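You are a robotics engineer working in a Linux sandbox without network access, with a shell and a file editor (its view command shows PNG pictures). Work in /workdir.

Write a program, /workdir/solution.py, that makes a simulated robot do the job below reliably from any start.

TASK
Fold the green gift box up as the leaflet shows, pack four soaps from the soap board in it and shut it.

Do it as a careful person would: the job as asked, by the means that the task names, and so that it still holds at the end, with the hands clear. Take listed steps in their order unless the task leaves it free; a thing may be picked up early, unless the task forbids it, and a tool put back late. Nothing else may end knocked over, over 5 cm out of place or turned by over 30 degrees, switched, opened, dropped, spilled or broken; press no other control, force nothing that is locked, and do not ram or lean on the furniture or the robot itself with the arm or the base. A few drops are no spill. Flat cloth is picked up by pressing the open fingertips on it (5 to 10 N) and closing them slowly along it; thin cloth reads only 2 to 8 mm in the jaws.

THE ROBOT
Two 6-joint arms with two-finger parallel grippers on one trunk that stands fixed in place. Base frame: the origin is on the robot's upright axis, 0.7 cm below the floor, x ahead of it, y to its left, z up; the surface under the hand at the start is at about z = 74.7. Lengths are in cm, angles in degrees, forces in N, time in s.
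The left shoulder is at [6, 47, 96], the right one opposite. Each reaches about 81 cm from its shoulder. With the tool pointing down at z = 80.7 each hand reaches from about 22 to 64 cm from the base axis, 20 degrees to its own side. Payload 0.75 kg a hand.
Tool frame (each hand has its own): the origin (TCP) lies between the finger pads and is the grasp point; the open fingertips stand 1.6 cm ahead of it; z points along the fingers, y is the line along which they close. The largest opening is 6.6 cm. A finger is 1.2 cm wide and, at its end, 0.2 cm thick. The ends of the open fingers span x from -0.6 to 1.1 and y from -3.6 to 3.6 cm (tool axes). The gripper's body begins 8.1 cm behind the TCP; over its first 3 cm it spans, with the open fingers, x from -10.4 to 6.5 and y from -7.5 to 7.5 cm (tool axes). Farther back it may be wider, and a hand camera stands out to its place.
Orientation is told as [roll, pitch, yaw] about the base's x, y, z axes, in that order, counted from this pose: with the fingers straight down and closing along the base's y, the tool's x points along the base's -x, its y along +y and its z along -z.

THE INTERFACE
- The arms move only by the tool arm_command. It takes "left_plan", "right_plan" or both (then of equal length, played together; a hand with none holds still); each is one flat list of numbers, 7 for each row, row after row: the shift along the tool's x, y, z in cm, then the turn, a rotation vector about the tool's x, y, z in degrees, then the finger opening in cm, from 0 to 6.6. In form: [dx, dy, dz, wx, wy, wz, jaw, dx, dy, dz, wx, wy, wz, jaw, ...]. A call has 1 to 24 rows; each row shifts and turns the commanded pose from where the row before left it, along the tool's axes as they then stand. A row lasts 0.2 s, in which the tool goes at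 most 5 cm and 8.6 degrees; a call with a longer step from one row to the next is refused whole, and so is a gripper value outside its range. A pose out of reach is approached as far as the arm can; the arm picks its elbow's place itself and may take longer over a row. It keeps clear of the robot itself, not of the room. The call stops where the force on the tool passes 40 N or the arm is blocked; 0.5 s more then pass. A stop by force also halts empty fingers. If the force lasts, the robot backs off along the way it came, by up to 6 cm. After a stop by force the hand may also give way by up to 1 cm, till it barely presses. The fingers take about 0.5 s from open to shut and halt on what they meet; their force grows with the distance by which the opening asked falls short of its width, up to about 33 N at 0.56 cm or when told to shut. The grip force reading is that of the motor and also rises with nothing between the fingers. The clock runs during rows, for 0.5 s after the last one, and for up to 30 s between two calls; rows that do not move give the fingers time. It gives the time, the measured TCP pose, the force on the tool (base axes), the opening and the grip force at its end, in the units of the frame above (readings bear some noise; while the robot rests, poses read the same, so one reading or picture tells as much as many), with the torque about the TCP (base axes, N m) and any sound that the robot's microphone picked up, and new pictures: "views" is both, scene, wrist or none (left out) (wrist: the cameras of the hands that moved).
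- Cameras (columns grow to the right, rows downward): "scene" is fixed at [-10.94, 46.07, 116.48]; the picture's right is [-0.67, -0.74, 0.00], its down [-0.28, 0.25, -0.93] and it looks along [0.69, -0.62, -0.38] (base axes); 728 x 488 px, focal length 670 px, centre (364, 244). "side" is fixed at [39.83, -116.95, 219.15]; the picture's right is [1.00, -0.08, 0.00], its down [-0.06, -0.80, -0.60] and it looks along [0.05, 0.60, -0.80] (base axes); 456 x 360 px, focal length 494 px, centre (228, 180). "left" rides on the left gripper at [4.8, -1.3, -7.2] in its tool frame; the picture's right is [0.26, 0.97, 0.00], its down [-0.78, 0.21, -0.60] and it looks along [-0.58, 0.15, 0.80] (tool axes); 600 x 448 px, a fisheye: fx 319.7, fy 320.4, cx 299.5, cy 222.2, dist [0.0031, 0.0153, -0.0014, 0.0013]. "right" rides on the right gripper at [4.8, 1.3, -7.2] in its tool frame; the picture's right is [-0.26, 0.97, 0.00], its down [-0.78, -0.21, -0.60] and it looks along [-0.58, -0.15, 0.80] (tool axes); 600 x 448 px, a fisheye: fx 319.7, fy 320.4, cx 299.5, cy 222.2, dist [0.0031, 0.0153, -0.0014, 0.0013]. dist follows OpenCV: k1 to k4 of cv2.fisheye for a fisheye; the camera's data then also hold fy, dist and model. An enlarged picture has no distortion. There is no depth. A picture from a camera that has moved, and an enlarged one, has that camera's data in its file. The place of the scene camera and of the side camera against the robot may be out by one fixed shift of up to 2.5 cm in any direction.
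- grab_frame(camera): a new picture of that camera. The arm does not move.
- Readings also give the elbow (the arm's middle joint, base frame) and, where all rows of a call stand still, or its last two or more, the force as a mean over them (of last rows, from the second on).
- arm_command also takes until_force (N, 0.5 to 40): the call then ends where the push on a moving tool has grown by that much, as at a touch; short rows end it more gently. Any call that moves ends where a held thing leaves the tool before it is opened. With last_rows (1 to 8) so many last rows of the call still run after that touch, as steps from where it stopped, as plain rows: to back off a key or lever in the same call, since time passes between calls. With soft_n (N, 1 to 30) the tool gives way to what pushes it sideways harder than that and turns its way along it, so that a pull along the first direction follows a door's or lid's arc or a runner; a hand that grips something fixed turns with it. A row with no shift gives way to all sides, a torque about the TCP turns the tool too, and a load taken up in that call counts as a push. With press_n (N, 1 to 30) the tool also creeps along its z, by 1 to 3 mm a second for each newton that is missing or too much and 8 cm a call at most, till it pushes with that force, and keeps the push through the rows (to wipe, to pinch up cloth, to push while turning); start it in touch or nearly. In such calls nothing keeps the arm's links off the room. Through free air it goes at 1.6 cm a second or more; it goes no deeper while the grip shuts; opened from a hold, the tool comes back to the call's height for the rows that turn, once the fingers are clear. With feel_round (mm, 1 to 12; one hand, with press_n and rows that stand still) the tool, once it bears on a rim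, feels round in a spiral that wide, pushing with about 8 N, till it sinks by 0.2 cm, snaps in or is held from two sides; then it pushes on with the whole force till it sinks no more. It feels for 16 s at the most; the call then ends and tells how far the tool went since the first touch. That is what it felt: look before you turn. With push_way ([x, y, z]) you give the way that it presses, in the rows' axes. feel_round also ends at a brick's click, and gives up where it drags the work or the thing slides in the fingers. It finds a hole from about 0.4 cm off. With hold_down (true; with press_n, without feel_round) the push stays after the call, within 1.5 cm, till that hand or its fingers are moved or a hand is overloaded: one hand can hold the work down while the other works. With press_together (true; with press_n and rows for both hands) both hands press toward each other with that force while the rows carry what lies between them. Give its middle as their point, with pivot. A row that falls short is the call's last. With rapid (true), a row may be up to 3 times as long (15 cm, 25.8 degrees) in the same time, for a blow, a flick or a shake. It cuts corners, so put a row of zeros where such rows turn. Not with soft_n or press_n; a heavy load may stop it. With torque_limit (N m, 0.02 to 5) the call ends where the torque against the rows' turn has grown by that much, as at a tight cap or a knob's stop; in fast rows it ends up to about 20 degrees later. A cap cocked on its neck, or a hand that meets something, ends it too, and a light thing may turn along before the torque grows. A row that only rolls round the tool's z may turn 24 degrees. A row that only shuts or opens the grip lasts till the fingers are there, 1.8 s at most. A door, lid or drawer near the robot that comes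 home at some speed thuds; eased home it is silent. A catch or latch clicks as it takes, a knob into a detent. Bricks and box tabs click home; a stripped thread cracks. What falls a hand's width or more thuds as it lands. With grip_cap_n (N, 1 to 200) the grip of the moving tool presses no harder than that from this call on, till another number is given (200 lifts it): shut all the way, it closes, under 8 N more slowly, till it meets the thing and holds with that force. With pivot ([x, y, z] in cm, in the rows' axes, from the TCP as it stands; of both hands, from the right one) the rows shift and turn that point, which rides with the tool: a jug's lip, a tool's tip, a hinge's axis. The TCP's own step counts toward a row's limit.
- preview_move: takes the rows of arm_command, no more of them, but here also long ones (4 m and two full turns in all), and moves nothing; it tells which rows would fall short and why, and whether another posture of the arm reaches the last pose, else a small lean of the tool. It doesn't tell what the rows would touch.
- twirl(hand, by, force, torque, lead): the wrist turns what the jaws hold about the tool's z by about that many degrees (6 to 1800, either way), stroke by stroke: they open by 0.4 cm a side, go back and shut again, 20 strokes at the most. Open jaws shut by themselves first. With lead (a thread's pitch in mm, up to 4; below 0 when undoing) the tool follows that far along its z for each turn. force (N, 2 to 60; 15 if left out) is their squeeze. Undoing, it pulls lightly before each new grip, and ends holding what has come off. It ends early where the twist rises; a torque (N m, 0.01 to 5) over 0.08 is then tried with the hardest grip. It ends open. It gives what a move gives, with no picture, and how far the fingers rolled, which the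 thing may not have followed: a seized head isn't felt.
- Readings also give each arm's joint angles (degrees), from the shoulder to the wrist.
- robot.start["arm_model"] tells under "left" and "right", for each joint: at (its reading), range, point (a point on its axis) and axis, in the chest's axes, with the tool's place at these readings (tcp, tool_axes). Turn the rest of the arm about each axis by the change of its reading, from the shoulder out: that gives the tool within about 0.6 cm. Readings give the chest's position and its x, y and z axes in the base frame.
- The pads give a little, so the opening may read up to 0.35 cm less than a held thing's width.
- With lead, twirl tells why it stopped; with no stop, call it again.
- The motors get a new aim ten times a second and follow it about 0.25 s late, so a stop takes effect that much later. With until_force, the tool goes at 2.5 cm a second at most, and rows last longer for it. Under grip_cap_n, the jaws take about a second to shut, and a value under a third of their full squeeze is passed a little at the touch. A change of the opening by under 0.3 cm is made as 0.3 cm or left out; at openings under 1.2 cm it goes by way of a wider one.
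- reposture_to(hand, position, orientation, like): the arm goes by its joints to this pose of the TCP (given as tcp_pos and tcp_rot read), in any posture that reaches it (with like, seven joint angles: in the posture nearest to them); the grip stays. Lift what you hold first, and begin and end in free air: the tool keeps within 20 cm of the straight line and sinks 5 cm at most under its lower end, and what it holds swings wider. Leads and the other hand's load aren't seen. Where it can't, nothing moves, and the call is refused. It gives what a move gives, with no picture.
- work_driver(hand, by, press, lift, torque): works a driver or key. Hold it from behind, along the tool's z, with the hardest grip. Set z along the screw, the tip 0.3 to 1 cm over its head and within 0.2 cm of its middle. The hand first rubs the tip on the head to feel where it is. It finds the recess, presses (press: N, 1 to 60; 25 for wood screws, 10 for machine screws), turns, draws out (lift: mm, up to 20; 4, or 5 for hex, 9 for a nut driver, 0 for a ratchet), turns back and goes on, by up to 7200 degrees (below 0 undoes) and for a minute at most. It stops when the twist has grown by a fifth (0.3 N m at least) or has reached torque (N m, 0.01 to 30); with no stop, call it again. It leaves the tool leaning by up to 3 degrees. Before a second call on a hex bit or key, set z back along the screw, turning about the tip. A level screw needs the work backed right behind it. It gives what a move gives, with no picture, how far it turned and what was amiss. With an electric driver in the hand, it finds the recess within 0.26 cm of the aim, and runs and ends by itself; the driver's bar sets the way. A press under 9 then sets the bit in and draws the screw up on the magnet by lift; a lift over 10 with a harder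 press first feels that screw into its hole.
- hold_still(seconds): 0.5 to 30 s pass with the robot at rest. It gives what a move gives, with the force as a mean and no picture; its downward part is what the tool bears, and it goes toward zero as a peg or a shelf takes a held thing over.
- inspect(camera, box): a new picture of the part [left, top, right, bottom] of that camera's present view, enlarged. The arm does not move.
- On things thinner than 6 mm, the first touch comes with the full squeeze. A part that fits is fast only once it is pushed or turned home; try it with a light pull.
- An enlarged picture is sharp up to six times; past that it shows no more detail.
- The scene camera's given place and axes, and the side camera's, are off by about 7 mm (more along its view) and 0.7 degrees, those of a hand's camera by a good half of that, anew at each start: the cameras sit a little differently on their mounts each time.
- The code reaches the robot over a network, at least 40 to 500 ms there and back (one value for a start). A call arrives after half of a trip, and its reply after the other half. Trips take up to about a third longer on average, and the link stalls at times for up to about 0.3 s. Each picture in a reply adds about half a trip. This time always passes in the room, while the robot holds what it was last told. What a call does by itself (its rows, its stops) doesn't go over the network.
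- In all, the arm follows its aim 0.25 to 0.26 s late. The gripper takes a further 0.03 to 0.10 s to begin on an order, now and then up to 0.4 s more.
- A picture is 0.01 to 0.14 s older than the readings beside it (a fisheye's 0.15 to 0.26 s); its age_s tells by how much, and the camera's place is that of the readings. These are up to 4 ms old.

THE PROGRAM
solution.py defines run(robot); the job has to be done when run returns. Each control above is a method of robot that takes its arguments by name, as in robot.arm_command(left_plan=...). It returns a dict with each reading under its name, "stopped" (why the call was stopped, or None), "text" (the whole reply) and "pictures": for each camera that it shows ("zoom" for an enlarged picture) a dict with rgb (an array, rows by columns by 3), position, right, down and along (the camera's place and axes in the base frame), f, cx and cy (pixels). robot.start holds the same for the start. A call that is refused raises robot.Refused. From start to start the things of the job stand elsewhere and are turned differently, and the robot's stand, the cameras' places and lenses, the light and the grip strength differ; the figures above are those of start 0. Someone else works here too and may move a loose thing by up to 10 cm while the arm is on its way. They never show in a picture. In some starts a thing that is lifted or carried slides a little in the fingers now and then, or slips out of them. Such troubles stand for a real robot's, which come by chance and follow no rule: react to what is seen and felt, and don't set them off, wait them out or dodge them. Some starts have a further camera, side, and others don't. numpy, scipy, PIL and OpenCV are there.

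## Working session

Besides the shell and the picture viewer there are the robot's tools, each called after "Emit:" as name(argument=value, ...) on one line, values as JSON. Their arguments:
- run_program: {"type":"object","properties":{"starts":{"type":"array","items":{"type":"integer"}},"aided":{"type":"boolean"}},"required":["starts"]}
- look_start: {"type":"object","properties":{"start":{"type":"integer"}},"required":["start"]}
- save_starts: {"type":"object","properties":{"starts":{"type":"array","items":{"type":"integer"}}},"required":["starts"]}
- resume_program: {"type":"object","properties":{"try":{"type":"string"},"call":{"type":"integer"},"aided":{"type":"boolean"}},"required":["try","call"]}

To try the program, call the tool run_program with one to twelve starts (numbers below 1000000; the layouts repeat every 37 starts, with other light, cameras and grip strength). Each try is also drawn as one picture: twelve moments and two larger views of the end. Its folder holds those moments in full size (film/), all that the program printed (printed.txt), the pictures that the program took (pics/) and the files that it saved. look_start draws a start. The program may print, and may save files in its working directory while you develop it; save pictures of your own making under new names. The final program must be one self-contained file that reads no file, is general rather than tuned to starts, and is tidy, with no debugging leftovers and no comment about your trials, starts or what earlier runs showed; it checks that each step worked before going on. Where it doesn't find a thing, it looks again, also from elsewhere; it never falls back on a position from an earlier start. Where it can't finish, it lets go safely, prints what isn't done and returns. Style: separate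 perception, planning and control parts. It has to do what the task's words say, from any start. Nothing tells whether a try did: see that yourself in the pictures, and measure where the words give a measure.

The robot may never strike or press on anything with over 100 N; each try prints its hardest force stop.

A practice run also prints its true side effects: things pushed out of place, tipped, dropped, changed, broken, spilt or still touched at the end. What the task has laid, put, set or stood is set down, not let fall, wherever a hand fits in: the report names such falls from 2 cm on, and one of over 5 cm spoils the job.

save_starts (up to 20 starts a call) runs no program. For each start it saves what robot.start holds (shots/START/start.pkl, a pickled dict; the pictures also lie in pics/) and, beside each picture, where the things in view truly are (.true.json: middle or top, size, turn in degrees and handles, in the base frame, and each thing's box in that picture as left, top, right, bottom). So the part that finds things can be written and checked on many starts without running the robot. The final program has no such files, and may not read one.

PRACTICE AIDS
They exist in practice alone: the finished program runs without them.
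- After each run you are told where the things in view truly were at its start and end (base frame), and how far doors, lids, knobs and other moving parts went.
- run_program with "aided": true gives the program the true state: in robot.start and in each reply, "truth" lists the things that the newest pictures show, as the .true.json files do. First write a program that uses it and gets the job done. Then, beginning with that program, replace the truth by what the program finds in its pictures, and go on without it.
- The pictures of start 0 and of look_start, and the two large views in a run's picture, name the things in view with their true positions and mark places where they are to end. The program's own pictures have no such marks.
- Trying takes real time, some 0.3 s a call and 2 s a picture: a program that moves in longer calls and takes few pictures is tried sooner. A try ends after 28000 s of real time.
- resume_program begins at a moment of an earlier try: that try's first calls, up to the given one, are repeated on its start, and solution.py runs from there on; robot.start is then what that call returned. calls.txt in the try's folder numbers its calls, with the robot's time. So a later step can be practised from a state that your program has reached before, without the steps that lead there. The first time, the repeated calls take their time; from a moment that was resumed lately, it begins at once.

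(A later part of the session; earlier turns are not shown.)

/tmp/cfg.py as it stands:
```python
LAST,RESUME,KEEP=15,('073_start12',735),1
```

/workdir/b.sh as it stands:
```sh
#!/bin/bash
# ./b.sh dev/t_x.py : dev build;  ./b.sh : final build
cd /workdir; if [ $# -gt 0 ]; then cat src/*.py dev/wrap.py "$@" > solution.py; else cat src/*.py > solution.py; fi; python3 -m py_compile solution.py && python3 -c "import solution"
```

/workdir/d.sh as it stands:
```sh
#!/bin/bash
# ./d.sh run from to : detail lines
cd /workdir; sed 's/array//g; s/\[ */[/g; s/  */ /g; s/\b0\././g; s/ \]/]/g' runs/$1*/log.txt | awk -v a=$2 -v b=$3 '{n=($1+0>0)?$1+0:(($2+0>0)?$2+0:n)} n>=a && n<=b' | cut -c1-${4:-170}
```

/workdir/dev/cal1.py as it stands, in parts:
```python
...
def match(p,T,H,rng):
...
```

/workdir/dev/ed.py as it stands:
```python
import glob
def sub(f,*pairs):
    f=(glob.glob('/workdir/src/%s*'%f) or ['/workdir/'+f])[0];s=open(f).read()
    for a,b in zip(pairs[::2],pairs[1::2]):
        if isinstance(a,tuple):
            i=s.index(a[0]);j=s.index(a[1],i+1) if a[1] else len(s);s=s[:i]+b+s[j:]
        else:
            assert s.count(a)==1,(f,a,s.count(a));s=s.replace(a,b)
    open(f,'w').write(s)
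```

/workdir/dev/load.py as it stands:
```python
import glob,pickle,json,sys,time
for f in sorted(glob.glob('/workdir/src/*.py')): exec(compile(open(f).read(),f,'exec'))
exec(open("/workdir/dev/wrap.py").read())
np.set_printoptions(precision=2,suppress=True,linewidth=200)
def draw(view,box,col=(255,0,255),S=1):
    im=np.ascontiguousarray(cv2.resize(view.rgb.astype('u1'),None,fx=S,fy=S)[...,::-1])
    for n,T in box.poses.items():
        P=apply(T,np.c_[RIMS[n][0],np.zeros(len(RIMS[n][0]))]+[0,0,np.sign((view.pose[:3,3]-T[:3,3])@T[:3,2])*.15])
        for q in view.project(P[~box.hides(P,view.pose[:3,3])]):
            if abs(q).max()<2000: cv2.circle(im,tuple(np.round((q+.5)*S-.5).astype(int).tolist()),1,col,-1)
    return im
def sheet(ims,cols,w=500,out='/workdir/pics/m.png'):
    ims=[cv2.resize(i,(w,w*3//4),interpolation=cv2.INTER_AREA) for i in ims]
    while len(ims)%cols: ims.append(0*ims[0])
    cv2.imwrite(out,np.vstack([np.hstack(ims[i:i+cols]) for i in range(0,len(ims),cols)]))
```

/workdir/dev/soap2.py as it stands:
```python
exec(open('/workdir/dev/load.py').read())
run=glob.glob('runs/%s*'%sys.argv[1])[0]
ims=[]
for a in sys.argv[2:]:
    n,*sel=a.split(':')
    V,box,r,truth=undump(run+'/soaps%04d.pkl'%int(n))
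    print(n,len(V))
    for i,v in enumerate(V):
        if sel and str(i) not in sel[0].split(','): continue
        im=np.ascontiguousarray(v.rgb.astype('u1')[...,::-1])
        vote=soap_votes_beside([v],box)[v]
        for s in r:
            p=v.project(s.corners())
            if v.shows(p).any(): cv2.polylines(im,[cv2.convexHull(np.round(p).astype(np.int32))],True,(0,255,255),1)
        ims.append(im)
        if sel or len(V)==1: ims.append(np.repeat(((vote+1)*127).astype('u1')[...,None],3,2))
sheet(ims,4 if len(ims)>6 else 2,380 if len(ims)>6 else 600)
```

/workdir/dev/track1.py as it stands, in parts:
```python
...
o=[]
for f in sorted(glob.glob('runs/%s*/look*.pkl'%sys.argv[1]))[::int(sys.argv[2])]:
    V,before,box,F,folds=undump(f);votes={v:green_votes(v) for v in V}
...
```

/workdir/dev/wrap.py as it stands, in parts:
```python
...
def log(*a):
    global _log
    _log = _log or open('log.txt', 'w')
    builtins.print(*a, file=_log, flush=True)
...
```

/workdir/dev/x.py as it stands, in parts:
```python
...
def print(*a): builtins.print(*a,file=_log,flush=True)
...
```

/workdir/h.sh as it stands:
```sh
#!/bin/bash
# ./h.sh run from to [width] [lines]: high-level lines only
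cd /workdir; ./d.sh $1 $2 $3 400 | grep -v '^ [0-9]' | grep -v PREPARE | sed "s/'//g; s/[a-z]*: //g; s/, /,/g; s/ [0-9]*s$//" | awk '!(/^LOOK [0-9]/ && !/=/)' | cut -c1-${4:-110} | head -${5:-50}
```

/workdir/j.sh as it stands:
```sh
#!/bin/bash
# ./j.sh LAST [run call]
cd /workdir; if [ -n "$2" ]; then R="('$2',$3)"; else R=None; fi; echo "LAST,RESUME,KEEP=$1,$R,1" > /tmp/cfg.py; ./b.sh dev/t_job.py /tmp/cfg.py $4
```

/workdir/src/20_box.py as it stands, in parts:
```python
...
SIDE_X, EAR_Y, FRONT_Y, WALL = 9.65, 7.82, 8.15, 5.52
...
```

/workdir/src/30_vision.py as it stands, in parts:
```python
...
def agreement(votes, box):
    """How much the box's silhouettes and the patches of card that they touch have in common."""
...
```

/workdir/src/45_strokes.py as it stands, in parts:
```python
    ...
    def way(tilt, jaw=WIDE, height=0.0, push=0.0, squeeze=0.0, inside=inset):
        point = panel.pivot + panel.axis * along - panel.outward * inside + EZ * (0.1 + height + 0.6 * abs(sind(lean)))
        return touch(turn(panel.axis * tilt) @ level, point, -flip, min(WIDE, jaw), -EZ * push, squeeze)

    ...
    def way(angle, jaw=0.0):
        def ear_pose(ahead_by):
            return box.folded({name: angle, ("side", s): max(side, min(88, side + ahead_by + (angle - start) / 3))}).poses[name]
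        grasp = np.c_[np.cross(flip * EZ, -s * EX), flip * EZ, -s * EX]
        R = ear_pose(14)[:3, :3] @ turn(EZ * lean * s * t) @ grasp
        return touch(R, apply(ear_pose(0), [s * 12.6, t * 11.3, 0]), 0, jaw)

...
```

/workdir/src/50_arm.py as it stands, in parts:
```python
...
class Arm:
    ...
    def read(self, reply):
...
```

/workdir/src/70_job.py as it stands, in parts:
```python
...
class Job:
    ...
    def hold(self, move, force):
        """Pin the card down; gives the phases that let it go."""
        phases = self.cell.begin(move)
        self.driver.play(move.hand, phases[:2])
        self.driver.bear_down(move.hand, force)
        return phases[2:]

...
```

View /workdir/runs/074_start12/film.png

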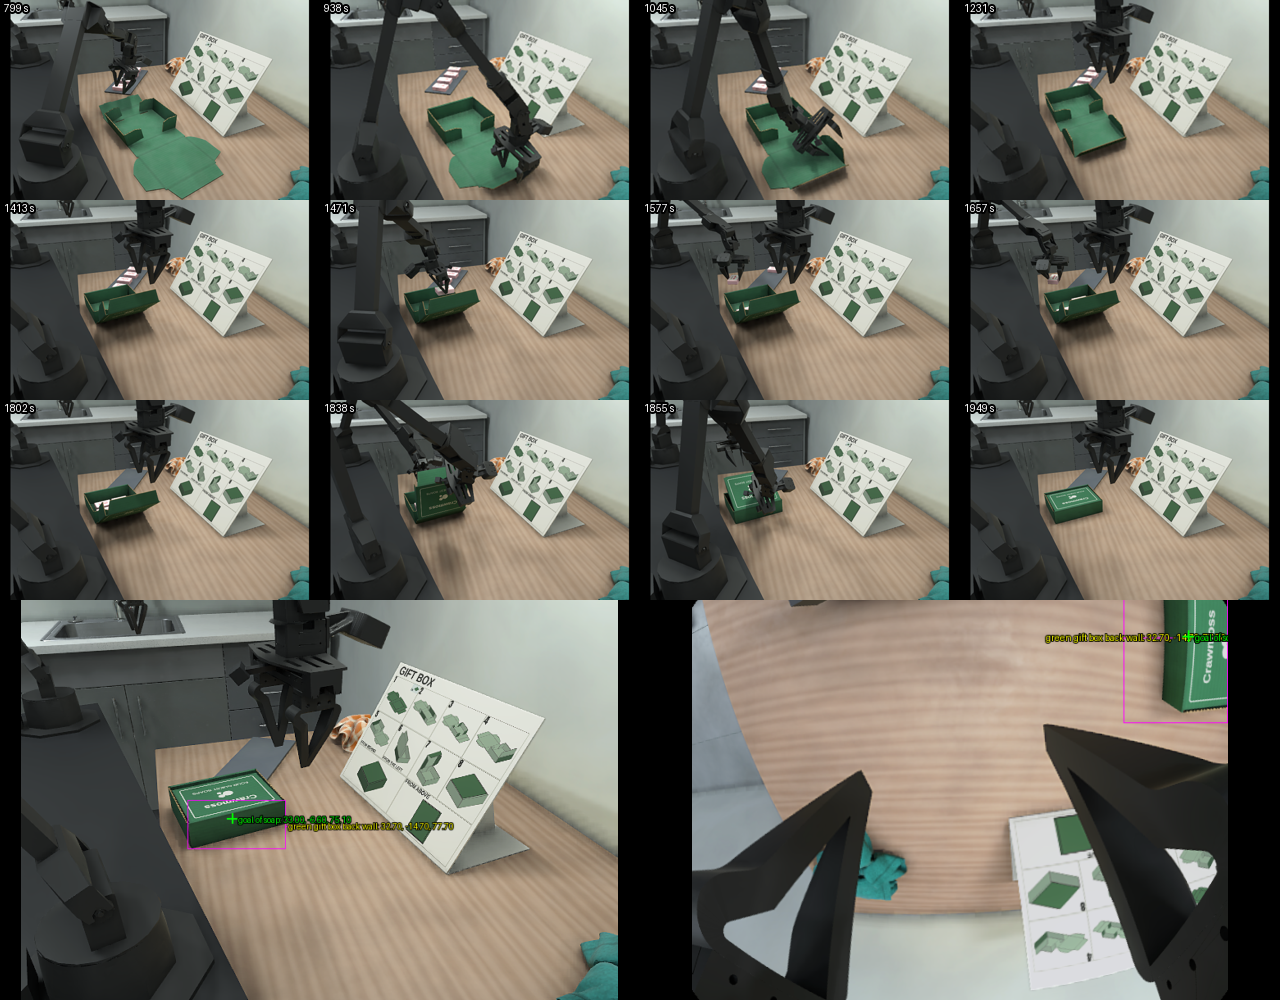

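```bash
cd /workdir && df -h . | tail -1; du -sh runs runs/074*; python3 - <<'E'
import sys; sys.path.insert(0,'dev')
from ed import sub
sub('30','agreement(votes, guess) > 0.86','agreement(votes, guess) > 0.9')
sub('45','way(90, 90, force=0)','way(90, 86, force=0)','[way(89, 82), way(90, 90), way(90, 90)]','[way(89, 80), way(90, 86, force=5), way(90, 86, force=5)]')
sub('48','[(0, 5.5, WALL)], 15,','[(0, 5.5, WALL)], 2,')
sub('70','release = self.hold(press, 18)','release = self.hold(press, -20)','lid_plans, act, 1)','lid_plans, act, 4)')
E
./j.sh 15
```

```text
/dev/vda        252G  3.7G   78G   5% /
1.9G	runs
```

Emit:
run_program(starts=[0,1,2,3,4,5,6,7], aided=true)

```text
start 0: the program ran to its end; ended at 3450 s after 1498 calls; force stops 1, the hardest at 43 N; side effects: none; picture: runs/075_start0/film.png
truly, at the start (base frame, cm): green gift box middle [52.2, -22.2, 74.9], turned -165.0 degrees; soap middle [45.3, 19.5, 76.5], turned 131.0 degrees; green gift box inside top [52.2, -22.3, 75.0], turned -165.0 degrees; soap middle [39.3, 14.8, 76.5], turned 135.0 degrees; soap middle [50.1, 25.4, 76.5], turned 136.0 degrees; soap middle [34.4, 8.9, 76.5], turned 132.0 degrees; green gift box right front ear middle [37.5, -14.9, 74.9], turned to -0.0 degrees (shut 90.0, open 0.0); green gift box right side middle [40.2, -25.3, 74.9], turned to 0.0 degrees (shut 90.0, open 0.0); green gift box front wall middle [49.4, -11.6, 74.9], turned to -0.0 degrees (shut 90.0, open 0.0); green gift box wall top middle [48.6, -8.6, 74.9], turned to -0.0 degrees (shut 90.0, open 0.0); green gift box inner wall middle [47.8, -5.7, 74.9], turned to -0.0 degrees (shut 90.0, open 0.0); green gift box right back ear middle [42.9, -35.7, 74.9], turned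 to 0.0 degrees (shut 90.0, open 0.0); green gift box back wall middle [55.0, -32.7, 74.9], turned to -0.0 degrees (shut 90.0, open 0.0); soap board middle [42.3, 17.1, 75.1], turned 134.0 degrees; green gift box left front ear middle [61.4, -8.6, 74.9], turned to -0.0 degrees (shut 90.0, open 0.0); green gift box left side middle [64.2, -19.0, 74.9], turned to 0.0 degrees (shut 90.0, open 0.0)
truly, at the end (base frame, cm): green gift box middle [41.5, -6.6, 74.9], turned -165.0 degrees; soap middle [37.1, -11.4, 76.0], turned -165.0 degrees; green gift box inside top [41.6, -6.7, 75.0], turned -165.0 degrees; soap middle [39.6, -10.6, 78.0], turned -158.0 degrees; soap middle [45.1, -3.6, 76.0], turned 10.0 degrees; soap middle [37.6, -5.2, 76.0], turned 18.0 degrees; green gift box lid flap middle [48.2, -31.2, 88.6], turned to 57.1 degrees (shut 90.0, open 0.0); green gift box right lid wing middle [37.7, -26.5, 84.1], turned to 97.8 degrees (shut 90.0, open 0.0); green gift box lid middle [46.5, -25.1, 82.2], turned to -1.0 degrees (shut 90.0, open 0.0); green gift box left lid wing middle [55.0, -21.9, 84.1], turned to 94.4 degrees (shut 90.0, open 0.0); green gift box right back ear middle [37.1, -16.1, 77.7], turned to 84.9 degrees (shut 90.0, open 0.0); soap board middle [42.3, 17.1, 75.1], turned 134.0 degrees; green gift box back wall middle [44.2, -16.7, 76.4], turned to 34.1 degrees (shut 90.0, open 0.0)
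truly, parts that move: green gift box right front ear turns from 90 (shut) to 0 (open) degrees: -0 at the start, -6.7 to 142.7 on the way, 89.6 at the end; green gift box right side turns from 90 (shut) to 0 (open) degrees: 0 at the start, 0 to 139.2 on the way, 89.4 at the end; green gift box front wall turns from 90 (shut) to 0 (open) degrees: -0 at the start, -0.5 to 90.5 on the way, 89.6 at the end; green gift box wall top turns from 90 (shut) to 0 (open) degrees: -0 at the start, -0.2 to 80.9 on the way, 80.6 at the end; green gift box inner wall turns from 90 (shut) to 0 (open) degrees: -0 at the start, -0 to 127.7 on the way, 98.6 at the end; green gift box right back ear turns from 90 (shut) to 0 (open) degrees: 0 at the start, -6.8 to 149.3 on the way, 84.9 at the end; green gift box back wall turns from 90 (shut) to 0 (open) degrees: -0 at the start, -3 to 89 on the way, 34.1 at the end; green gift box left front ear turns from 90 (shut) to 0 (open) degrees: -0 at the start, -12.6 to 139.5 on the way, 89.6 at the end

start 1: the program ran to its end; ended at 2613 s after 1302 calls; force stops 3, the hardest at 40 N; side effects: none; picture: runs/075_start1/film.png
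truly, at the start (base frame, cm): green gift box middle [46.8, -15.2, 73.3], turned 160.0 degrees; soap middle [40.1, 18.5, 75.0], turned 116.0 degrees; green gift box inside top [46.8, -15.4, 73.5], turned 160.0 degrees; soap middle [53.8, 25.0, 75.0], turned 117.0 degrees; soap middle [47.3, 21.0, 75.0], turned 112.0 degrees; soap middle [33.6, 14.5, 75.0], turned 113.0 degrees; soap board middle [43.7, 19.8, 73.6], turned 115.0 degrees; green gift box right side middle [35.2, -11.0, 73.3], turned to 0.0 degrees (shut 90.0, open 0.0); green gift box right front ear middle [38.9, -0.9, 73.3], turned to -0.0 degrees (shut 90.0, open 0.0); green gift box right back ear middle [31.5, -21.1, 73.3], turned to 0.0 degrees (shut 90.0, open 0.0); green gift box inner wall middle [52.7, 0.8, 73.3], turned to -0.0 degrees (shut 90.0, open 0.0); green gift box wall top middle [51.7, -2.1, 73.3], turned to -0.0 degrees (shut 90.0, open 0.0); green gift box front wall middle [50.6, -5.0, 73.3], turned to -0.0 degrees (shut 90.0, open 0.0); green gift box back wall middle [43.1, -25.5, 73.3], turned to -0.0 degrees (shut 90.0, open 0.0); green gift box right lid wing middle [28.7, -31.7, 73.3], turned to 0.0 degrees (shut 90.0, open 0.0)
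truly, at the end (base frame, cm): green gift box middle [40.3, -3.9, 73.3], turned 172.0 degrees; soap middle [40.1, 18.5, 75.0], turned 116.0 degrees; green gift box inside top [40.3, -4.1, 73.5], turned 172.0 degrees; soap middle [53.8, 25.0, 75.0], turned 117.0 degrees; soap middle [47.3, 21.0, 75.0], turned 112.0 degrees; soap middle [33.6, 14.5, 75.0], turned 113.0 degrees; green gift box lid flap middle [37.1, -27.9, 88.6], turned to 58.6 degrees (shut 90.0, open 0.0); green gift box right lid wing middle [29.1, -20.0, 83.4], turned to 98.0 degrees (shut 90.0, open 0.0); green gift box lid middle [37.8, -22.2, 81.5], turned to 0.0 degrees (shut 90.0, open 0.0); green gift box left lid wing middle [46.9, -22.4, 83.4], turned to 96.2 degrees (shut 90.0, open 0.0); soap board middle [43.7, 19.8, 73.6], turned 115.0 degrees
truly, parts that move: green gift box right side turns from 90 (shut) to 0 (open) degrees: 0 at the start, 0 to 148.2 on the way, 88.9 at the end; green gift box right front ear turns from 90 (shut) to 0 (open) degrees: -0 at the start, -27.8 to 145.3 on the way, 89.6 at the end; green gift box right back ear turns from 90 (shut) to 0 (open) degrees: 0 at the start, -27.8 to 146.7 on the way, 86.8 at the end; green gift box inner wall turns from 90 (shut) to 0 (open) degrees: -0 at the start, -0 to 132.8 on the way, 96.2 at the end; green gift box wall top turns from 90 (shut) to 0 (open) degrees: -0 at the start, -0.3 to 83.2 on the way, 83 at the end; green gift box front wall turns from 90 (shut) to 0 (open) degrees: -0 at the start, -2.2 to 90.5 on the way, 89.5 at the end; green gift box back wall turns from 90 (shut) to 0 (open) degrees: -0 at the start, -2.6 to 88.7 on the way, 38.5 at the end; green gift box right lid wing turns from 90 (shut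) to 0 (open) degrees: 0 at the start, 0 to 164.7 on the way, 98 at the end

start 2: the program ran to its end; ended at 479 s after 225 calls; force stops 0; side effects: none; picture: runs/075_start2/film.png
truly, at the start (base frame, cm): green gift box middle [47.7, -25.2, 74.8], turned 161.0 degrees; soap middle [46.4, 15.9, 76.5], turned -77.0 degrees; green gift box inside top [47.6, -25.4, 75.0], turned 161.0 degrees; soap middle [31.6, 12.7, 76.5], turned -76.0 degrees; soap middle [38.9, 15.1, 76.5], turned -81.0 degrees; soap middle [53.7, 18.3, 76.5], turned -80.0 degrees; soap board middle [42.7, 15.5, 75.1], turned -78.0 degrees; green gift box right front ear middle [39.5, -11.0, 74.8], turned to -0.0 degrees (shut 90.0, open 0.0); green gift box right side middle [36.0, -21.2, 74.8], turned to 0.0 degrees (shut 90.0, open 0.0); green gift box front wall middle [51.3, -14.9, 74.8], turned to -0.0 degrees (shut 90.0, open 0.0); green gift box inner wall middle [53.2, -9.1, 74.8], turned to -0.0 degrees (shut 90.0, open 0.0); green gift box right back ear middle [32.5, -31.3, 74.8], turned to 0.0 degrees (shut 90.0, open 0.0); green gift box wall top middle [52.3, -12.0, 74.8], turned to -0.0 degrees (shut 90.0, open 0.0); green gift box back wall middle [44.1, -35.5, 74.8], turned to -0.0 degrees (shut 90.0, open 0.0); green gift box right lid wing middle [29.9, -42.0, 74.8], turned to 0.0 degrees (shut 90.0, open 0.0); green gift box left front ear middle [62.9, -19.1, 74.8], turned to -0.0 degrees (shut 90.0, open 0.0)
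truly, at the end (base frame, cm): green gift box middle [47.7, -25.2, 74.8], turned 161.0 degrees; soap middle [46.4, 15.9, 76.5], turned -77.0 degrees; green gift box inside top [47.6, -25.4, 75.0], turned 161.0 degrees; soap middle [31.6, 12.7, 76.5], turned -76.0 degrees; soap middle [38.9, 15.1, 76.5], turned -81.0 degrees; soap middle [53.7, 18.3, 76.5], turned -80.0 degrees; green gift box right lid wing middle [29.9, -42.0, 74.8], turned to 0.0 degrees (shut 90.0, open 0.0); green gift box lid middle [40.8, -45.4, 74.8], turned to 0.0 degrees (shut 90.0, open 0.0); green gift box lid flap middle [37.5, -54.8, 74.8], turned to 0.0 degrees (shut 90.0, open 0.0); green gift box right back ear middle [32.5, -31.3, 74.8], turned to 0.0 degrees (shut 90.0, open 0.0); green gift box back wall middle [44.1, -35.5, 74.8], turned to -0.0 degrees (shut 90.0, open 0.0); green gift box left lid wing middle [51.3, -49.4, 74.8], turned to 0.0 degrees (shut 90.0, open 0.0); green gift box right side middle [36.0, -21.2, 74.8], turned to 0.0 degrees (shut 90.0, open 0.0); green gift box left back ear middle [55.9, -39.4, 74.8], turned to 0.0 degrees (shut 90.0, open 0.0)
truly, parts that move: green gift box right front ear turns from 90 (shut) to 0 (open) degrees: -0 at the start, -0 to -0 on the way, -0 at the end; green gift box right side turns from 90 (shut) to 0 (open) degrees: 0 at the start, 0 to 0 on the way, 0 at the end; green gift box front wall turns from 90 (shut) to 0 (open) degrees: -0 at the start, -0 to -0 on the way, -0 at the end; green gift box inner wall turns from 90 (shut) to 0 (open) degrees: -0 at the start, -0 to -0 on the way, -0 at the end; green gift box right back ear turns from 90 (shut) to 0 (open) degrees: 0 at the start, 0 to 0 on the way, 0 at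 the end; green gift box wall top turns from 90 (shut) to 0 (open) degrees: -0 at the start, -0 to -0 on the way, -0 at the end; green gift box back wall turns from 90 (shut) to 0 (open) degrees: -0 at the start, -0 to -0 on the way, -0 at the end; green gift box right lid wing turns from 90 (shut) to 0 (open) degrees: 0 at the start, 0 to 0 on the way, 0 at the end

start 3: the program ran to its end; ended at 523 s after 228 calls; force stops 0; side effects: none; picture: runs/075_start3/film.png
truly, at the start (base frame, cm): green gift box middle [31.9, -10.5, 74.7], turned 166.0 degrees; soap middle [37.2, 21.3, 76.4], turned 23.0 degrees; green gift box inside top [31.8, -10.7, 74.9], turned 166.0 degrees; soap middle [41.3, 14.9, 76.4], turned 28.0 degrees; soap middle [30.5, 35.0, 76.4], turned 24.0 degrees; soap middle [34.6, 28.5, 76.4], turned 27.0 degrees; soap board middle [35.9, 24.9, 75.0], turned 26.0 degrees; green gift box front wall middle [34.6, 0.1, 74.7], turned to -0.0 degrees (shut 90.0, open 0.0); green gift box right front ear middle [22.5, 2.9, 74.7], turned to -0.0 degrees (shut 90.0, open 0.0); green gift box wall top middle [35.3, 3.1, 74.7], turned to -0.0 degrees (shut 90.0, open 0.0); green gift box right side middle [19.8, -7.5, 74.7], turned to 0.0 degrees (shut 90.0, open 0.0); green gift box inner wall middle [36.1, 6.0, 74.7], turned to -0.0 degrees (shut 90.0, open 0.0); green gift box left front ear middle [46.5, -3.1, 74.7], turned to -0.0 degrees (shut 90.0, open 0.0); green gift box back wall middle [29.2, -21.1, 74.7], turned to -0.0 degrees (shut 90.0, open 0.0); green gift box left side middle [43.9, -13.6, 74.7], turned to 0.0 degrees (shut 90.0, open 0.0); green gift box right back ear middle [17.2, -17.9, 74.7],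 turned to 0.0 degrees (shut 90.0, open 0.0)
truly, at the end (base frame, cm): green gift box middle [31.9, -10.5, 74.7], turned 166.0 degrees; soap middle [37.2, 21.3, 76.4], turned 23.0 degrees; green gift box inside top [31.8, -10.7, 74.9], turned 166.0 degrees; soap middle [41.3, 14.9, 76.4], turned 28.0 degrees; soap middle [30.5, 35.0, 76.4], turned 24.0 degrees; soap middle [34.6, 28.5, 76.4], turned 27.0 degrees; green gift box lid flap middle [24.2, -40.9, 74.7], turned to 0.0 degrees (shut 90.0, open 0.0); green gift box left lid wing middle [37.6, -34.3, 74.7], turned to 0.0 degrees (shut 90.0, open 0.0); green gift box lid middle [26.7, -31.2, 74.7], turned to -0.0 degrees (shut 90.0, open 0.0); soap board middle [35.9, 24.9, 75.0], turned 26.0 degrees; green gift box right lid wing middle [15.6, -28.8, 74.7], turned to 0.0 degrees (shut 90.0, open 0.0); green gift box left back ear middle [41.3, -24.0, 74.7], turned to 0.0 degrees (shut 90.0, open 0.0); green gift box back wall middle [29.2, -21.1, 74.7], turned to -0.0 degrees (shut 90.0, open 0.0); green gift box right back ear middle [17.2, -17.9, 74.7], turned to 0.0 degrees (shut 90.0, open 0.0)
truly, parts that move: green gift box front wall turns from 90 (shut) to 0 (open) degrees: -0 at the start, -0 to -0 on the way, -0 at the end; green gift box right front ear turns from 90 (shut) to 0 (open) degrees: -0 at the start, -0 to -0 on the way, -0 at the end; green gift box wall top turns from 90 (shut) to 0 (open) degrees: -0 at the start, -0 to -0 on the way, -0 at the end; green gift box right side turns from 90 (shut) to 0 (open) degrees: 0 at the start, 0 to 0 on the way, 0 at the end; green gift box inner wall turns from 90 (shut) to 0 (open) degrees: -0 at the start, -0 to -0 on the way, -0 at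 the end; green gift box left front ear turns from 90 (shut) to 0 (open) degrees: -0 at the start, -0 to -0 on the way, -0 at the end; green gift box back wall turns from 90 (shut) to 0 (open) degrees: -0 at the start, -0 to -0 on the way, -0 at the end; green gift box left side turns from 90 (shut) to 0 (open) degrees: 0 at the start, 0 to 0 on the way, 0 at the end

start 4: the program ran to its end; ended at 3099 s after 1251 calls; force stops 5, the hardest at 48 N; side effects: none; picture: runs/075_start4/film.png
truly, at the start (base frame, cm): green gift box middle [42.7, -7.5, 74.9], turned 177.0 degrees; soap middle [38.5, 33.1, 76.6], turned -148.0 degrees; green gift box inside top [42.7, -7.6, 75.1], turned 177.0 degrees; soap middle [47.3, 20.7, 76.6], turned -147.0 degrees; soap middle [42.3, 26.4, 76.6], turned -144.0 degrees; soap middle [33.5, 38.8, 76.6], turned -143.0 degrees; green gift box right front ear middle [30.9, 4.0, 74.9], turned to -0.0 degrees (shut 90.0, open 0.0); green gift box right side middle [30.3, -6.8, 74.9], turned to 0.0 degrees (shut 90.0, open 0.0); green gift box front wall middle [43.3, 3.4, 74.9], turned to -0.0 degrees (shut 90.0, open 0.0); green gift box wall top middle [43.5, 6.5, 74.9], turned to -0.0 degrees (shut 90.0, open 0.0); green gift box inner wall middle [43.7, 9.6, 74.9], turned to -0.0 degrees (shut 90.0, open 0.0); green gift box right back ear middle [29.7, -17.5, 74.9], turned to 0.0 degrees (shut 90.0, open 0.0); green gift box back wall middle [42.0, -18.4, 74.9], turned to -0.0 degrees (shut 90.0, open 0.0); green gift box left front ear middle [55.7, 2.5, 74.9], turned to -0.0 degrees (shut 90.0, open 0.0); green gift box left side middle [55.1, -8.2, 74.9], turned to 0.0 degrees (shut 90.0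, open 0.0); soap board middle [40.4, 29.7, 75.2], turned -145.0 degrees
truly, at the end (base frame, cm): green gift box middle [38.0, -8.0, 74.9], turned 163.0 degrees; green gift box inside top [38.0, -8.2, 75.1], turned 163.0 degrees; soap board middle [40.4, 29.7, 75.2], turned -145.0 degrees; green gift box back wall middle [35.5, -15.9, 77.7], turned to 87.8 degrees (shut 90.0, open 0.0); green gift box right back ear middle [24.0, -14.3, 77.6], turned to -36.9 degrees (shut 90.0, open 0.0)
truly, parts that move: green gift box right front ear turns from 90 (shut) to 0 (open) degrees: -0 at the start, -41.6 to 109.9 on the way, 89.6 at the end; green gift box right side turns from 90 (shut) to 0 (open) degrees: 0 at the start, 0 to 152.1 on the way, 89.2 at the end; green gift box front wall turns from 90 (shut) to 0 (open) degrees: -0 at the start, -2.9 to 92 on the way, 89.5 at the end; green gift box wall top turns from 90 (shut) to 0 (open) degrees: -0 at the start, -0.1 to 85.2 on the way, 84.9 at the end; green gift box inner wall turns from 90 (shut) to 0 (open) degrees: -0 at the start, -0 to 125.3 on the way, 94.3 at the end; green gift box right back ear turns from 90 (shut) to 0 (open) degrees: 0 at the start, -41.9 to 0 on the way, -36.9 at the end; green gift box back wall turns from 90 (shut) to 0 (open) degrees: -0 at the start, -3.3 to 88.5 on the way, 87.8 at the end; green gift box left front ear turns from 90 (shut) to 0 (open) degrees: -0 at the start, -28.3 to 146.5 on the way, 90 at the end

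start 5: the program ran to its end; ended at 3194 s after 1567 calls; force stops 3, the hardest at 40 N; side effects: none; picture: runs/075_start5/film.png
truly, at the start (base frame, cm): green gift box middle [44.1, -23.9, 73.4], turned 156.0 degrees; soap middle [54.9, 22.3, 75.1], turned 121.0 degrees; green gift box inside top [44.0, -24.1, 73.6], turned 156.0 degrees; soap middle [41.7, 14.9, 75.1], turned 120.0 degrees; soap middle [35.4, 10.4, 75.1], turned 117.0 degrees; soap middle [48.7, 17.9, 75.1], turned 116.0 degrees; green gift box right side middle [32.7, -18.8, 73.4], turned to 0.0 degrees (shut 90.0, open 0.0); green gift box right front ear middle [37.2, -9.0, 73.4], turned to -0.0 degrees (shut 90.0, open 0.0); green gift box front wall middle [48.5, -13.9, 73.4], turned to -0.0 degrees (shut 90.0, open 0.0); green gift box right back ear middle [28.4, -28.7, 73.4], turned to 0.0 degrees (shut 90.0, open 0.0); green gift box back wall middle [39.6, -33.9, 73.4], turned to -0.0 degrees (shut 90.0, open 0.0); green gift box wall top middle [49.8, -11.1, 73.4], turned to -0.0 degrees (shut 90.0, open 0.0); soap board middle [45.2, 16.4, 73.7], turned 119.0 degrees; green gift box inner wall middle [51.0, -8.3, 73.4], turned to -0.0 degrees (shut 90.0, open 0.0); green gift box left side middle [55.4, -29.0, 73.4], turned to -0.0 degrees (shut 90.0, open 0.0); green gift box left front ear middle [59.8, -19.1, 73.4], turned to -0.0 degrees (shut 90.0, open 0.0)
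truly, at the end (base frame, cm): green gift box middle [34.5, -7.4, 73.4], turned -152.0 degrees; soap middle [32.2, -12.4, 74.6], turned 29.0 degrees; green gift box inside top [34.6, -7.5, 73.6], turned -152.0 degrees; soap middle [40.2, -8.3, 74.6], turned 27.0 degrees; soap middle [37.5, -3.1, 74.6], turned -155.0 degrees; soap middle [39.8, -8.5, 76.6], turned 26.0 degrees; green gift box lid flap middle [46.5, -30.3, 86.9], turned to 56.9 degrees (shut 90.0, open 0.0); green gift box right lid wing middle [35.2, -27.9, 82.5], turned to 96.8 degrees (shut 90.0, open 0.0); green gift box lid middle [43.5, -24.5, 80.5], turned to -1.3 degrees (shut 90.0, open 0.0); green gift box left lid wing middle [51.1, -19.5, 82.5], turned to 94.1 degrees (shut 90.0, open 0.0); green gift box right back ear middle [32.3, -17.8, 76.3], turned to 83.5 degrees (shut 90.0, open 0.0); green gift box back wall middle [39.4, -16.7, 75.0], turned to 33.2 degrees (shut 90.0, open 0.0)
truly, parts that move: green gift box right side turns from 90 (shut) to 0 (open) degrees: 0 at the start, 0 to 148.4 on the way, 88.6 at the end; green gift box right front ear turns from 90 (shut) to 0 (open) degrees: -0 at the start, -27.9 to 144.4 on the way, 89.6 at the end; green gift box front wall turns from 90 (shut) to 0 (open) degrees: -0 at the start, -0.8 to 90.5 on the way, 89.6 at the end; green gift box right back ear turns from 90 (shut) to 0 (open) degrees: 0 at the start, -28.2 to 150.5 on the way, 83.5 at the end; green gift box back wall turns from 90 (shut) to 0 (open) degrees: -0 at the start, -1.6 to 89.2 on the way, 33.2 at the end; green gift box wall top turns from 90 (shut) to 0 (open) degrees: -0 at the start, -0.2 to 82.3 on the way, 77 at the end; green gift box inner wall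 turns from 90 (shut) to 0 (open) degrees: -0 at the start, -0 to 132.6 on the way, 102 at the end; green gift box left side turns from 90 (shut) to 0 (open) degrees: -0 at the start, -0 to 148.3 on the way, 88.7 at the end

start 6: the program ran to its end; ended at 1575 s after 694 calls; force stops 3, the hardest at 43 N; side effects: none; picture: runs/075_start6/film.png
truly, at the start (base frame, cm): green gift box middle [43.0, -26.5, 73.2], turned -156.0 degrees; soap middle [36.2, 14.7, 74.8], turned -89.0 degrees; green gift box inside top [43.1, -26.7, 73.3], turned -156.0 degrees; soap middle [51.4, 15.7, 74.8], turned -88.0 degrees; soap middle [28.7, 13.5, 74.8], turned -84.0 degrees; soap middle [43.8, 14.4, 74.8], turned -85.0 degrees; soap board middle [40.0, 14.6, 73.4], turned -86.0 degrees; green gift box front wall middle [38.6, -16.5, 73.2], turned to -0.0 degrees (shut 90.0, open 0.0); green gift box wall top middle [37.3, -13.7, 73.2], turned to -0.0 degrees (shut 90.0, open 0.0); green gift box inner wall middle [36.1, -10.9, 73.2], turned to -0.0 degrees (shut 90.0, open 0.0); green gift box right front ear middle [27.3, -21.7, 73.2], turned to -0.0 degrees (shut 90.0, open 0.0); green gift box right side middle [31.7, -31.6, 73.2], turned to 0.0 degrees (shut 90.0, open 0.0); green gift box left front ear middle [50.0, -11.6, 73.2], turned to -0.0 degrees (shut 90.0, open 0.0); green gift box left side middle [54.4, -21.5, 73.2], turned to 0.0 degrees (shut 90.0, open 0.0); green gift box back wall middle [47.5, -36.5, 73.2], turned to -0.0 degrees (shut 90.0, open 0.0); green gift box right back ear middle [36.1, -41.4, 73.2], turned to 0.0 degrees (shut 90.0, open 0.0)
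truly, at the end (base frame, cm): green gift box middle [33.1, -14.3, 73.2], turned 147.0 degrees; soap middle [36.2, 14.7, 74.8], turned -89.0 degrees; green gift box inside top [33.0, -14.4, 73.3], turned 147.0 degrees; soap middle [51.4, 15.7, 74.8], turned -88.0 degrees; soap middle [28.7, 13.5, 74.8], turned -84.0 degrees; soap middle [43.8, 14.4, 74.8], turned -85.0 degrees; green gift box left lid wing middle [31.0, -38.6, 73.2], turned to 1.2 degrees (shut 90.0, open 0.0); green gift box lid flap middle [16.3, -40.6, 73.2], turned to 0.2 degrees (shut 90.0, open 0.0); green gift box left back ear middle [34.6, -24.8, 76.2], turned to 86.4 degrees (shut 90.0, open 0.0); green gift box lid middle [21.6, -32.3, 73.2], turned to 0.0 degrees (shut 90.0, open 0.0); green gift box back wall middle [27.2, -23.5, 73.2], turned to -0.0 degrees (shut 90.0, open 0.0); green gift box left side middle [41.4, -19.6, 75.9], turned to 85.7 degrees (shut 90.0, open 0.0); green gift box right back ear middle [22.9, -17.1, 76.3], turned to 88.4 degrees (shut 90.0, open 0.0); green gift box right lid wing middle [11.9, -26.4, 73.1], turned to -1.4 degrees (shut 90.0, open 0.0)
truly, parts that move: green gift box front wall turns from 90 (shut) to 0 (open) degrees: -0 at the start, -2.5 to 92.4 on the way, 53.3 at the end; green gift box wall top turns from 90 (shut) to 0 (open) degrees: -0 at the start, -0.2 to 70.9 on the way, 38.4 at the end; green gift box inner wall turns from 90 (shut) to 0 (open) degrees: -0 at the start, -0 to 132.7 on the way, 73 at the end; green gift box right front ear turns from 90 (shut) to 0 (open) degrees: -0 at the start, -1.4 to 153.7 on the way, 86.2 at the end; green gift box right side turns from 90 (shut) to 0 (open) degrees: 0 at the start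, 0 to 135.5 on the way, 81.9 at the end; green gift box left front ear turns from 90 (shut) to 0 (open) degrees: -0 at the start, -16.4 to 147.7 on the way, 87.8 at the end; green gift box left side turns from 90 (shut) to 0 (open) degrees: 0 at the start, 0 to 143.7 on the way, 85.7 at the end; green gift box back wall turns from 90 (shut) to 0 (open) degrees: -0 at the start, -2.9 to 0.4 on the way, -0 at the end

start 7: the program ran to its end; ended at 2381 s after 1244 calls; force stops 1, the hardest at 41 N; side effects: none; picture: runs/075_start7/film.png
truly, at the start (base frame, cm): green gift box middle [49.2, -16.9, 73.7], turned -177.0 degrees; soap middle [58.6, 12.9, 75.4], turned 94.0 degrees; green gift box inside top [49.2, -17.1, 73.9], turned -177.0 degrees; soap middle [35.8, 11.4, 75.4], turned 90.0 degrees; soap middle [51.0, 11.8, 75.4], turned 89.0 degrees; soap middle [43.4, 12.4, 75.4], turned 93.0 degrees; green gift box right side middle [36.8, -17.5, 73.7], turned to 0.0 degrees (shut 90.0, open 0.0); green gift box right front ear middle [36.3, -6.8, 73.7], turned to -0.0 degrees (shut 90.0, open 0.0); green gift box right back ear middle [37.3, -28.3, 73.7], turned to 0.0 degrees (shut 90.0, open 0.0); soap board middle [47.2, 12.1, 74.0], turned 92.0 degrees; green gift box front wall middle [48.6, -6.0, 73.7], turned to -0.0 degrees (shut 90.0, open 0.0); green gift box wall top middle [48.5, -2.9, 73.7], turned to -0.0 degrees (shut 90.0, open 0.0); green gift box inner wall middle [48.3, 0.1, 73.7], turned to -0.0 degrees (shut 90.0, open 0.0); green gift box back wall middle [49.7, -27.8, 73.7], turned to -0.0 degrees (shut 90.0, open 0.0); green gift box right lid wing middle [38.9, -39.1, 73.7], turned to 0.0 degrees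 (shut 90.0, open 0.0); green gift box left side middle [61.6, -16.3, 73.7], turned to 0.0 degrees (shut 90.0, open 0.0)
truly, at the end (base frame, cm): green gift box inside top [36.0, -3.7, 73.9], turned 173.0 degrees
truly, parts that move: green gift box right side turns from 90 (shut) to 0 (open) degrees: 0 at the start, 0 to 141.1 on the way, 89.4 at the end; green gift box right front ear turns from 90 (shut) to 0 (open) degrees: -0 at the start, -10.4 to 142.8 on the way, 89.6 at the end; green gift box right back ear turns from 90 (shut) to 0 (open) degrees: 0 at the start, -10.6 to 148.2 on the way, 90.5 at the end; green gift box front wall turns from 90 (shut) to 0 (open) degrees: -0 at the start, -0.7 to 90.5 on the way, 89.5 at the end; green gift box wall top turns from 90 (shut) to 0 (open) degrees: -0 at the start, -0.1 to 81.9 on the way, 81.6 at the end; green gift box inner wall turns from 90 (shut) to 0 (open) degrees: -0 at the start, -0 to 126.8 on the way, 97.6 at the end; green gift box back wall turns from 90 (shut) to 0 (open) degrees: -0 at the start, -3.3 to 90.4 on the way, 88.3 at the end; green gift box right lid wing turns from 90 (shut) to 0 (open) degrees: 0 at the start, 0 to 163.8 on the way, 96.3 at the end
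```

```bash
cd /workdir; cat > s.sh <<'E'
#!/bin/bash
# ./s.sh run : one compact line of events a start
cd /workdir; python3 - $1 <<'P'
import glob,re,sys,itertools
for d in sorted(glob.glob('runs/%s*'%sys.argv[1]),key=lambda d:int(d.split('start')[1])):
    o=[];L=open(d+'/log.txt').read().split('\n')
    for i,l in enumerate(L):
        w=l.split()
        if l.startswith('STEP'): o.append(f'|{w[1]}@{w[2]}')
        elif l.startswith('RECOVER'): o.append(f'R{w[1]}:'+''.join(x[0] for x in l.split(': ')[-1].split()[1:]))
        elif l.startswith('SLIDE'): o.append('~')
        elif l.startswith('FAILED'): o.append(f'FAILED{w[1]} '+[x for x in L[i:] if re.match(r'[\w<>.]+(Error|Up|Upset|Refused)',x)][0].split('.')[-1][:70])
        elif l.startswith('END'): o.append('END'+w[1]+' '+' '.join(L[i-1].split(']')[-1].split()[:-1]))
        elif '!!' in l and 'thud' in l: o.append('thud'+w[0])
    print(d.split('start')[1]+':',' '.join(o).replace(' ~','~').replace(' |','|'))
P
E
chmod +x s.sh; ./s.sh 075
```

```text
0: |0@0|1@73~~|2@174~~ R205:aws~|3@302~|4@409|5@434|6@459|7@483|8@530~|9@585|10@632|11@694~~|12@787|13@834 R1225:sinwisb R1294:sinwisb R1362:sinwisb R1432:sinwisb FAILED1498 GiveUp: it did not work
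1: |0@0|1@74|2@164|3@241~~|4@314|5@338|6@361|7@384~|8@442~ R490:aws~ R559:aws R614:aws|9@686|10@732|11@793~|12@870~|13@928 FAILED1302 GiveUp: it did not work
2: |0@0 FAILED225 GiveUp: it is not to be seen
3: |0@0 FAILED228 GiveUp: it is not to be seen
4: |0@0|1@77~|2@164~~|3@284~|4@368|5@393|6@417 R429:aws|7@457|8@502 R523:aws R589:aws R622:aws|9@687|10@735 R775:aws|11@812~|12@886~|13@946~|14@1187 END1251 ba=87(88) li=93(94) w-=90(97) e--=90(-37)
5: |0@0|1@77|2@153|3@289~|4@327~|5@363|6@386|7@410~|8@468~ R512:aws~ R561:aws|9@629|10@676~~|11@765~~|12@853~|13@909 R975:sinhaisb R1064:sinhaisb R1205:sinhaisb R1362:shbm FAILED1567 GiveUp: it did not work
6: |0@0|1@74|2@184~|3@259~|4@319|5@342|6@367|7@390|8@437 R476:aws R536:aws~~ R617:aws FAILED692 GiveUp: it did not work
7: |0@0|1@76~|2@177~~~|3@295~|4@355~|5@391|6@415|7@438|8@484~ R534:aws|9@561|10@621|11@683~~|12@771~|13@831|14@1174 END1244 ba=89(88) li=92(93) w-=90(96)
```

```bash
cd /workdir && grep -v '^  [0-9]' runs/075_start2/log.txt | cut -c1-150 | head -6; ls runs/075_start2 | head; ./h.sh 075_start1 928 1302 150 14; echo; ./h.sh 075_start0 834 1230 170 | grep -v '^LOOK' | tail -32
```

```text
STEP 0 0 find the blank [] real 0
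SOAPS 26 [-13.4  37.4   0.6 103.6] [-27.3  30.2   0.6 117. ] [-20.2  34.8   0.6  92.8] [ -7.2  41.9   0.6 102.8] [14.2 55.6  0.6 72.8] [14.7 56.2 -0.2
SOAPS 101 [-27.1  30.5   0.6 117.7] [-20.4  34.2   0.6 110.7] [ -7.2  42.    0.6 103.5] [-13.3  37.6   0.6 123.7] [14.9 56.   0.6 60.7] [14.8 54.6 -0.
SOAPS 176 [-27.3  30.1   0.6 119.5] [ -7.4  42.    0.6 113.7] [-13.4  37.7   0.6 122.5] [-20.5  34.1   0.6 103.7] [13.9 55.7  0.6 78.7] 3s
FAILED 225 Traceback (most recent call last):
  File "solution.py", line 2310, in run
calls.txt
film
film.png
log.txt
pics
printed.txt
solution.py
LOOK 928 [40.2 -4.3 -8.1] [.1 .2 .7] ba=36(39) li=3(0) e--=80(87) w+=109(96)
LOOK 972 [40.2 -4.4 -8.4] [-. .1 .5] w+=109(96)
SOAPS 972 [-9. 17.4 .6 120.4][-.1 .1 -.] [-3.2 22.3 .6 123.4][-.1 .2 -.] [3.8 25.7 .6 120.4][. .1 -.] [9.9 30.5 .6 124.4][.2 .2 -.] [28.6 47.7 .6 126.
LOOK 1014 [40.2 -4.4 -8.3] [-. .1 .5] w+=109(96)
SOAPS 1014 [-9.1 17.4 .6 120.3][-.2 .1 -.] [-3.1 22.3 .6 123.3][-. .2 -.] [3.8 25.8 .6 119.1][-. .3 -.] [9.9 30.6 .6 123.3][.1 .3 -.] [28.6 47.6 .6 12
LOOK 1056 [40.1 -4.5 -8.3] [-. . .6] w+=110(96)
SOAPS 1056 [-9. 17.5 .6 119.1][-.1 .1 -.] [-3. 22.2 .6 123.3][-.1 .1 -.] [3.9 25.8 .6 119.1][. .3 -.] [10. 30.6 .6 123.1][.2 .2 -.] [29.3 48.3 .6 155.
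LOOK 1097 [40.1 -4.4 -8.1] [-.1 .1 .7] w+=109(96)
SOAPS 1097 [3.9 25.6 .6 117.9][-.1 .1 -.] [-8.9 17.5 .6 118.9][-.1 .1 -.] [-2.9 22.2 .6 123.1][-.1 .1 -.] [10. 30.6 .6 123.1][.1 .3 -.] [29. 48.1 .6 1
LOOK 1139 [40.2 -4.4 -8.6] [-. .1 .3] w+=110(96)
SOAPS 1139 [-9.1 17.5 .6 119.4][-.1 .2 -.] [-3.2 22.1 .6 123.6][-.1 .1 -.] [3.7 25.7 .6 120.6][-. .2 -.] [9.8 30.5 .6 124.6][.2 .2 -.]
LOOK 1180 [40.1 -4.4 -8.3] [-.1 .1 .5] w+=110(96)
SOAPS 1180 [3.8 25.8 .6 118.7][-. .3 -.] [-9. 17.4 .6 120.3][-.2 .1 -.] [-3. 22.2 .6 124.5][-.1 .1 -.] [10. 30.6 .6 125.7][.1 .3 -.] [28.9 48. .6 154.
LOOK 1220 [40.2 -4.3 -8.4] [. .2 .5] w+=110(96)

SOAP 912 right [-.3 -.2 . -.] [-.1 -. .]
CARRY 912 left [39. 15. 76. 137.] [24. 16. 75. 120.] {-1,-24}
SOAP 916 left [. . . -1.8] [.1 . .]
SOAP 929 left [-.2 .1 . 1.2] [.1 .2 .]
CARRY 929 right [24. 16. 75. 121.] [38. -11. 75. 13.] {1,-36}
SOAP 933 right [-.6 .3 . -6.] [.1 -.5 .]
SOAP 947 right [3.4 -.1 . -6.] [2.9 .3 .]
CARRY 947 left [45. 20. 76. 133.] [24. 16. 75. 120.] {-1,-24}
SOAP 950 left [-.1 -.1 . -1.2] [.2 -. .]
SOAP 963 left [.3 .1 . .] [.1 .2 .]
CARRY 963 right [24. 16. 75. 120.] [45. -3. 75. 13.] {-1,-36}
SOAP 967 right [-.2 .3 . 3.] [-.1 -.1 .]
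SOAP 982 right [.1 -.2 . -3.] [. -.2 .]
CARRY 982 left [50. 26. 76. 140.] [24. 16. 75. 120.] {-1,-24}
SOAP 986 left [-. -.1 . -3.] [.3 . .]
SOAP 999 left [.1 .1 . .6] [.2 .2 .]
CARRY 999 right [24. 16. 75. 121.] [36. -6. 75. 16.] {1,-36}
SOAP 1003 right [-.9 .5 . -10.2] [.2 -.9 .]
SOAP 1017 right [-.1 .5 . -6.] [-1.3 -.4 .]
SOAPS 1059 [-3.3 2. .1 .5][.2 -. .] [.3 -3.6 .1 -10.3][-3.5 -.5 .] [-3.3 2. .1 .3][.2 -. .] [-3.1 -3.4 .1 4.7][.3 .2 .]
CARRY 1059 right [42. -10. 75. 5.] [46. -9. 75. 16.] {-1,0}
SOAP 1062 right [-1. -. . -4.8] [2.6 .7 .]
SOAP 1075 right [-3. -1.1 . 9.] [-.3 -.5 -2.]
SOAPS 1120 [4. -4.4 .1 -.5][-.1 -.1 .] [-3.1 2.2 .1 2.5][.2 .1 .] [-3.1 2.2 .1 1.3][.2 .1 .] [4.1 -4.4 -.2 -1.5][-. -.1 -.3]
CARRY 1120 right [46. -10. 75. 14.] [38. -11. 75. -164.] {-1,-24}
SOAP 1123 right [-1. .1 . 3.] [-1. -.3 -.3]
SOAP 1137 right [-1.2 .1 . 4.8] [.1 -.1 -2.]
SOAPS 1180 [4.3 1.9 .1 -5.3][.1 -. .] [-3.4 -3.3 .1 2.3][-.5 -.1 -.8] [-3.2 2.2 .1 4.5][.2 -. .] [-3.3 -3.7 -.2 .5][-.3 -.4 -1.1]
SOAPS 1223 [-4.8 -3.5 .1 1.][.7 .2 .] [4.3 1.9 .1 -5.4][.1 -. .] [-3.3 2.2 .1 4.4][.2 -.1 .] [-2.3 -10.5 -.2 -.8][2.5 -6.7 -2.3]
CARRY 1223 right [42. -17. 75. 15.] [46. -9. 75. 16.] {1,-12}
SOAP 1225 right None None
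RECOVER 1225 <run_path>.Ua soap is not where it should be
```

```bash
cd /workdir && python3 dev/soap2.py 075_start0 933 947 1003 1062 >/dev/null
```

```text
(no output)
```

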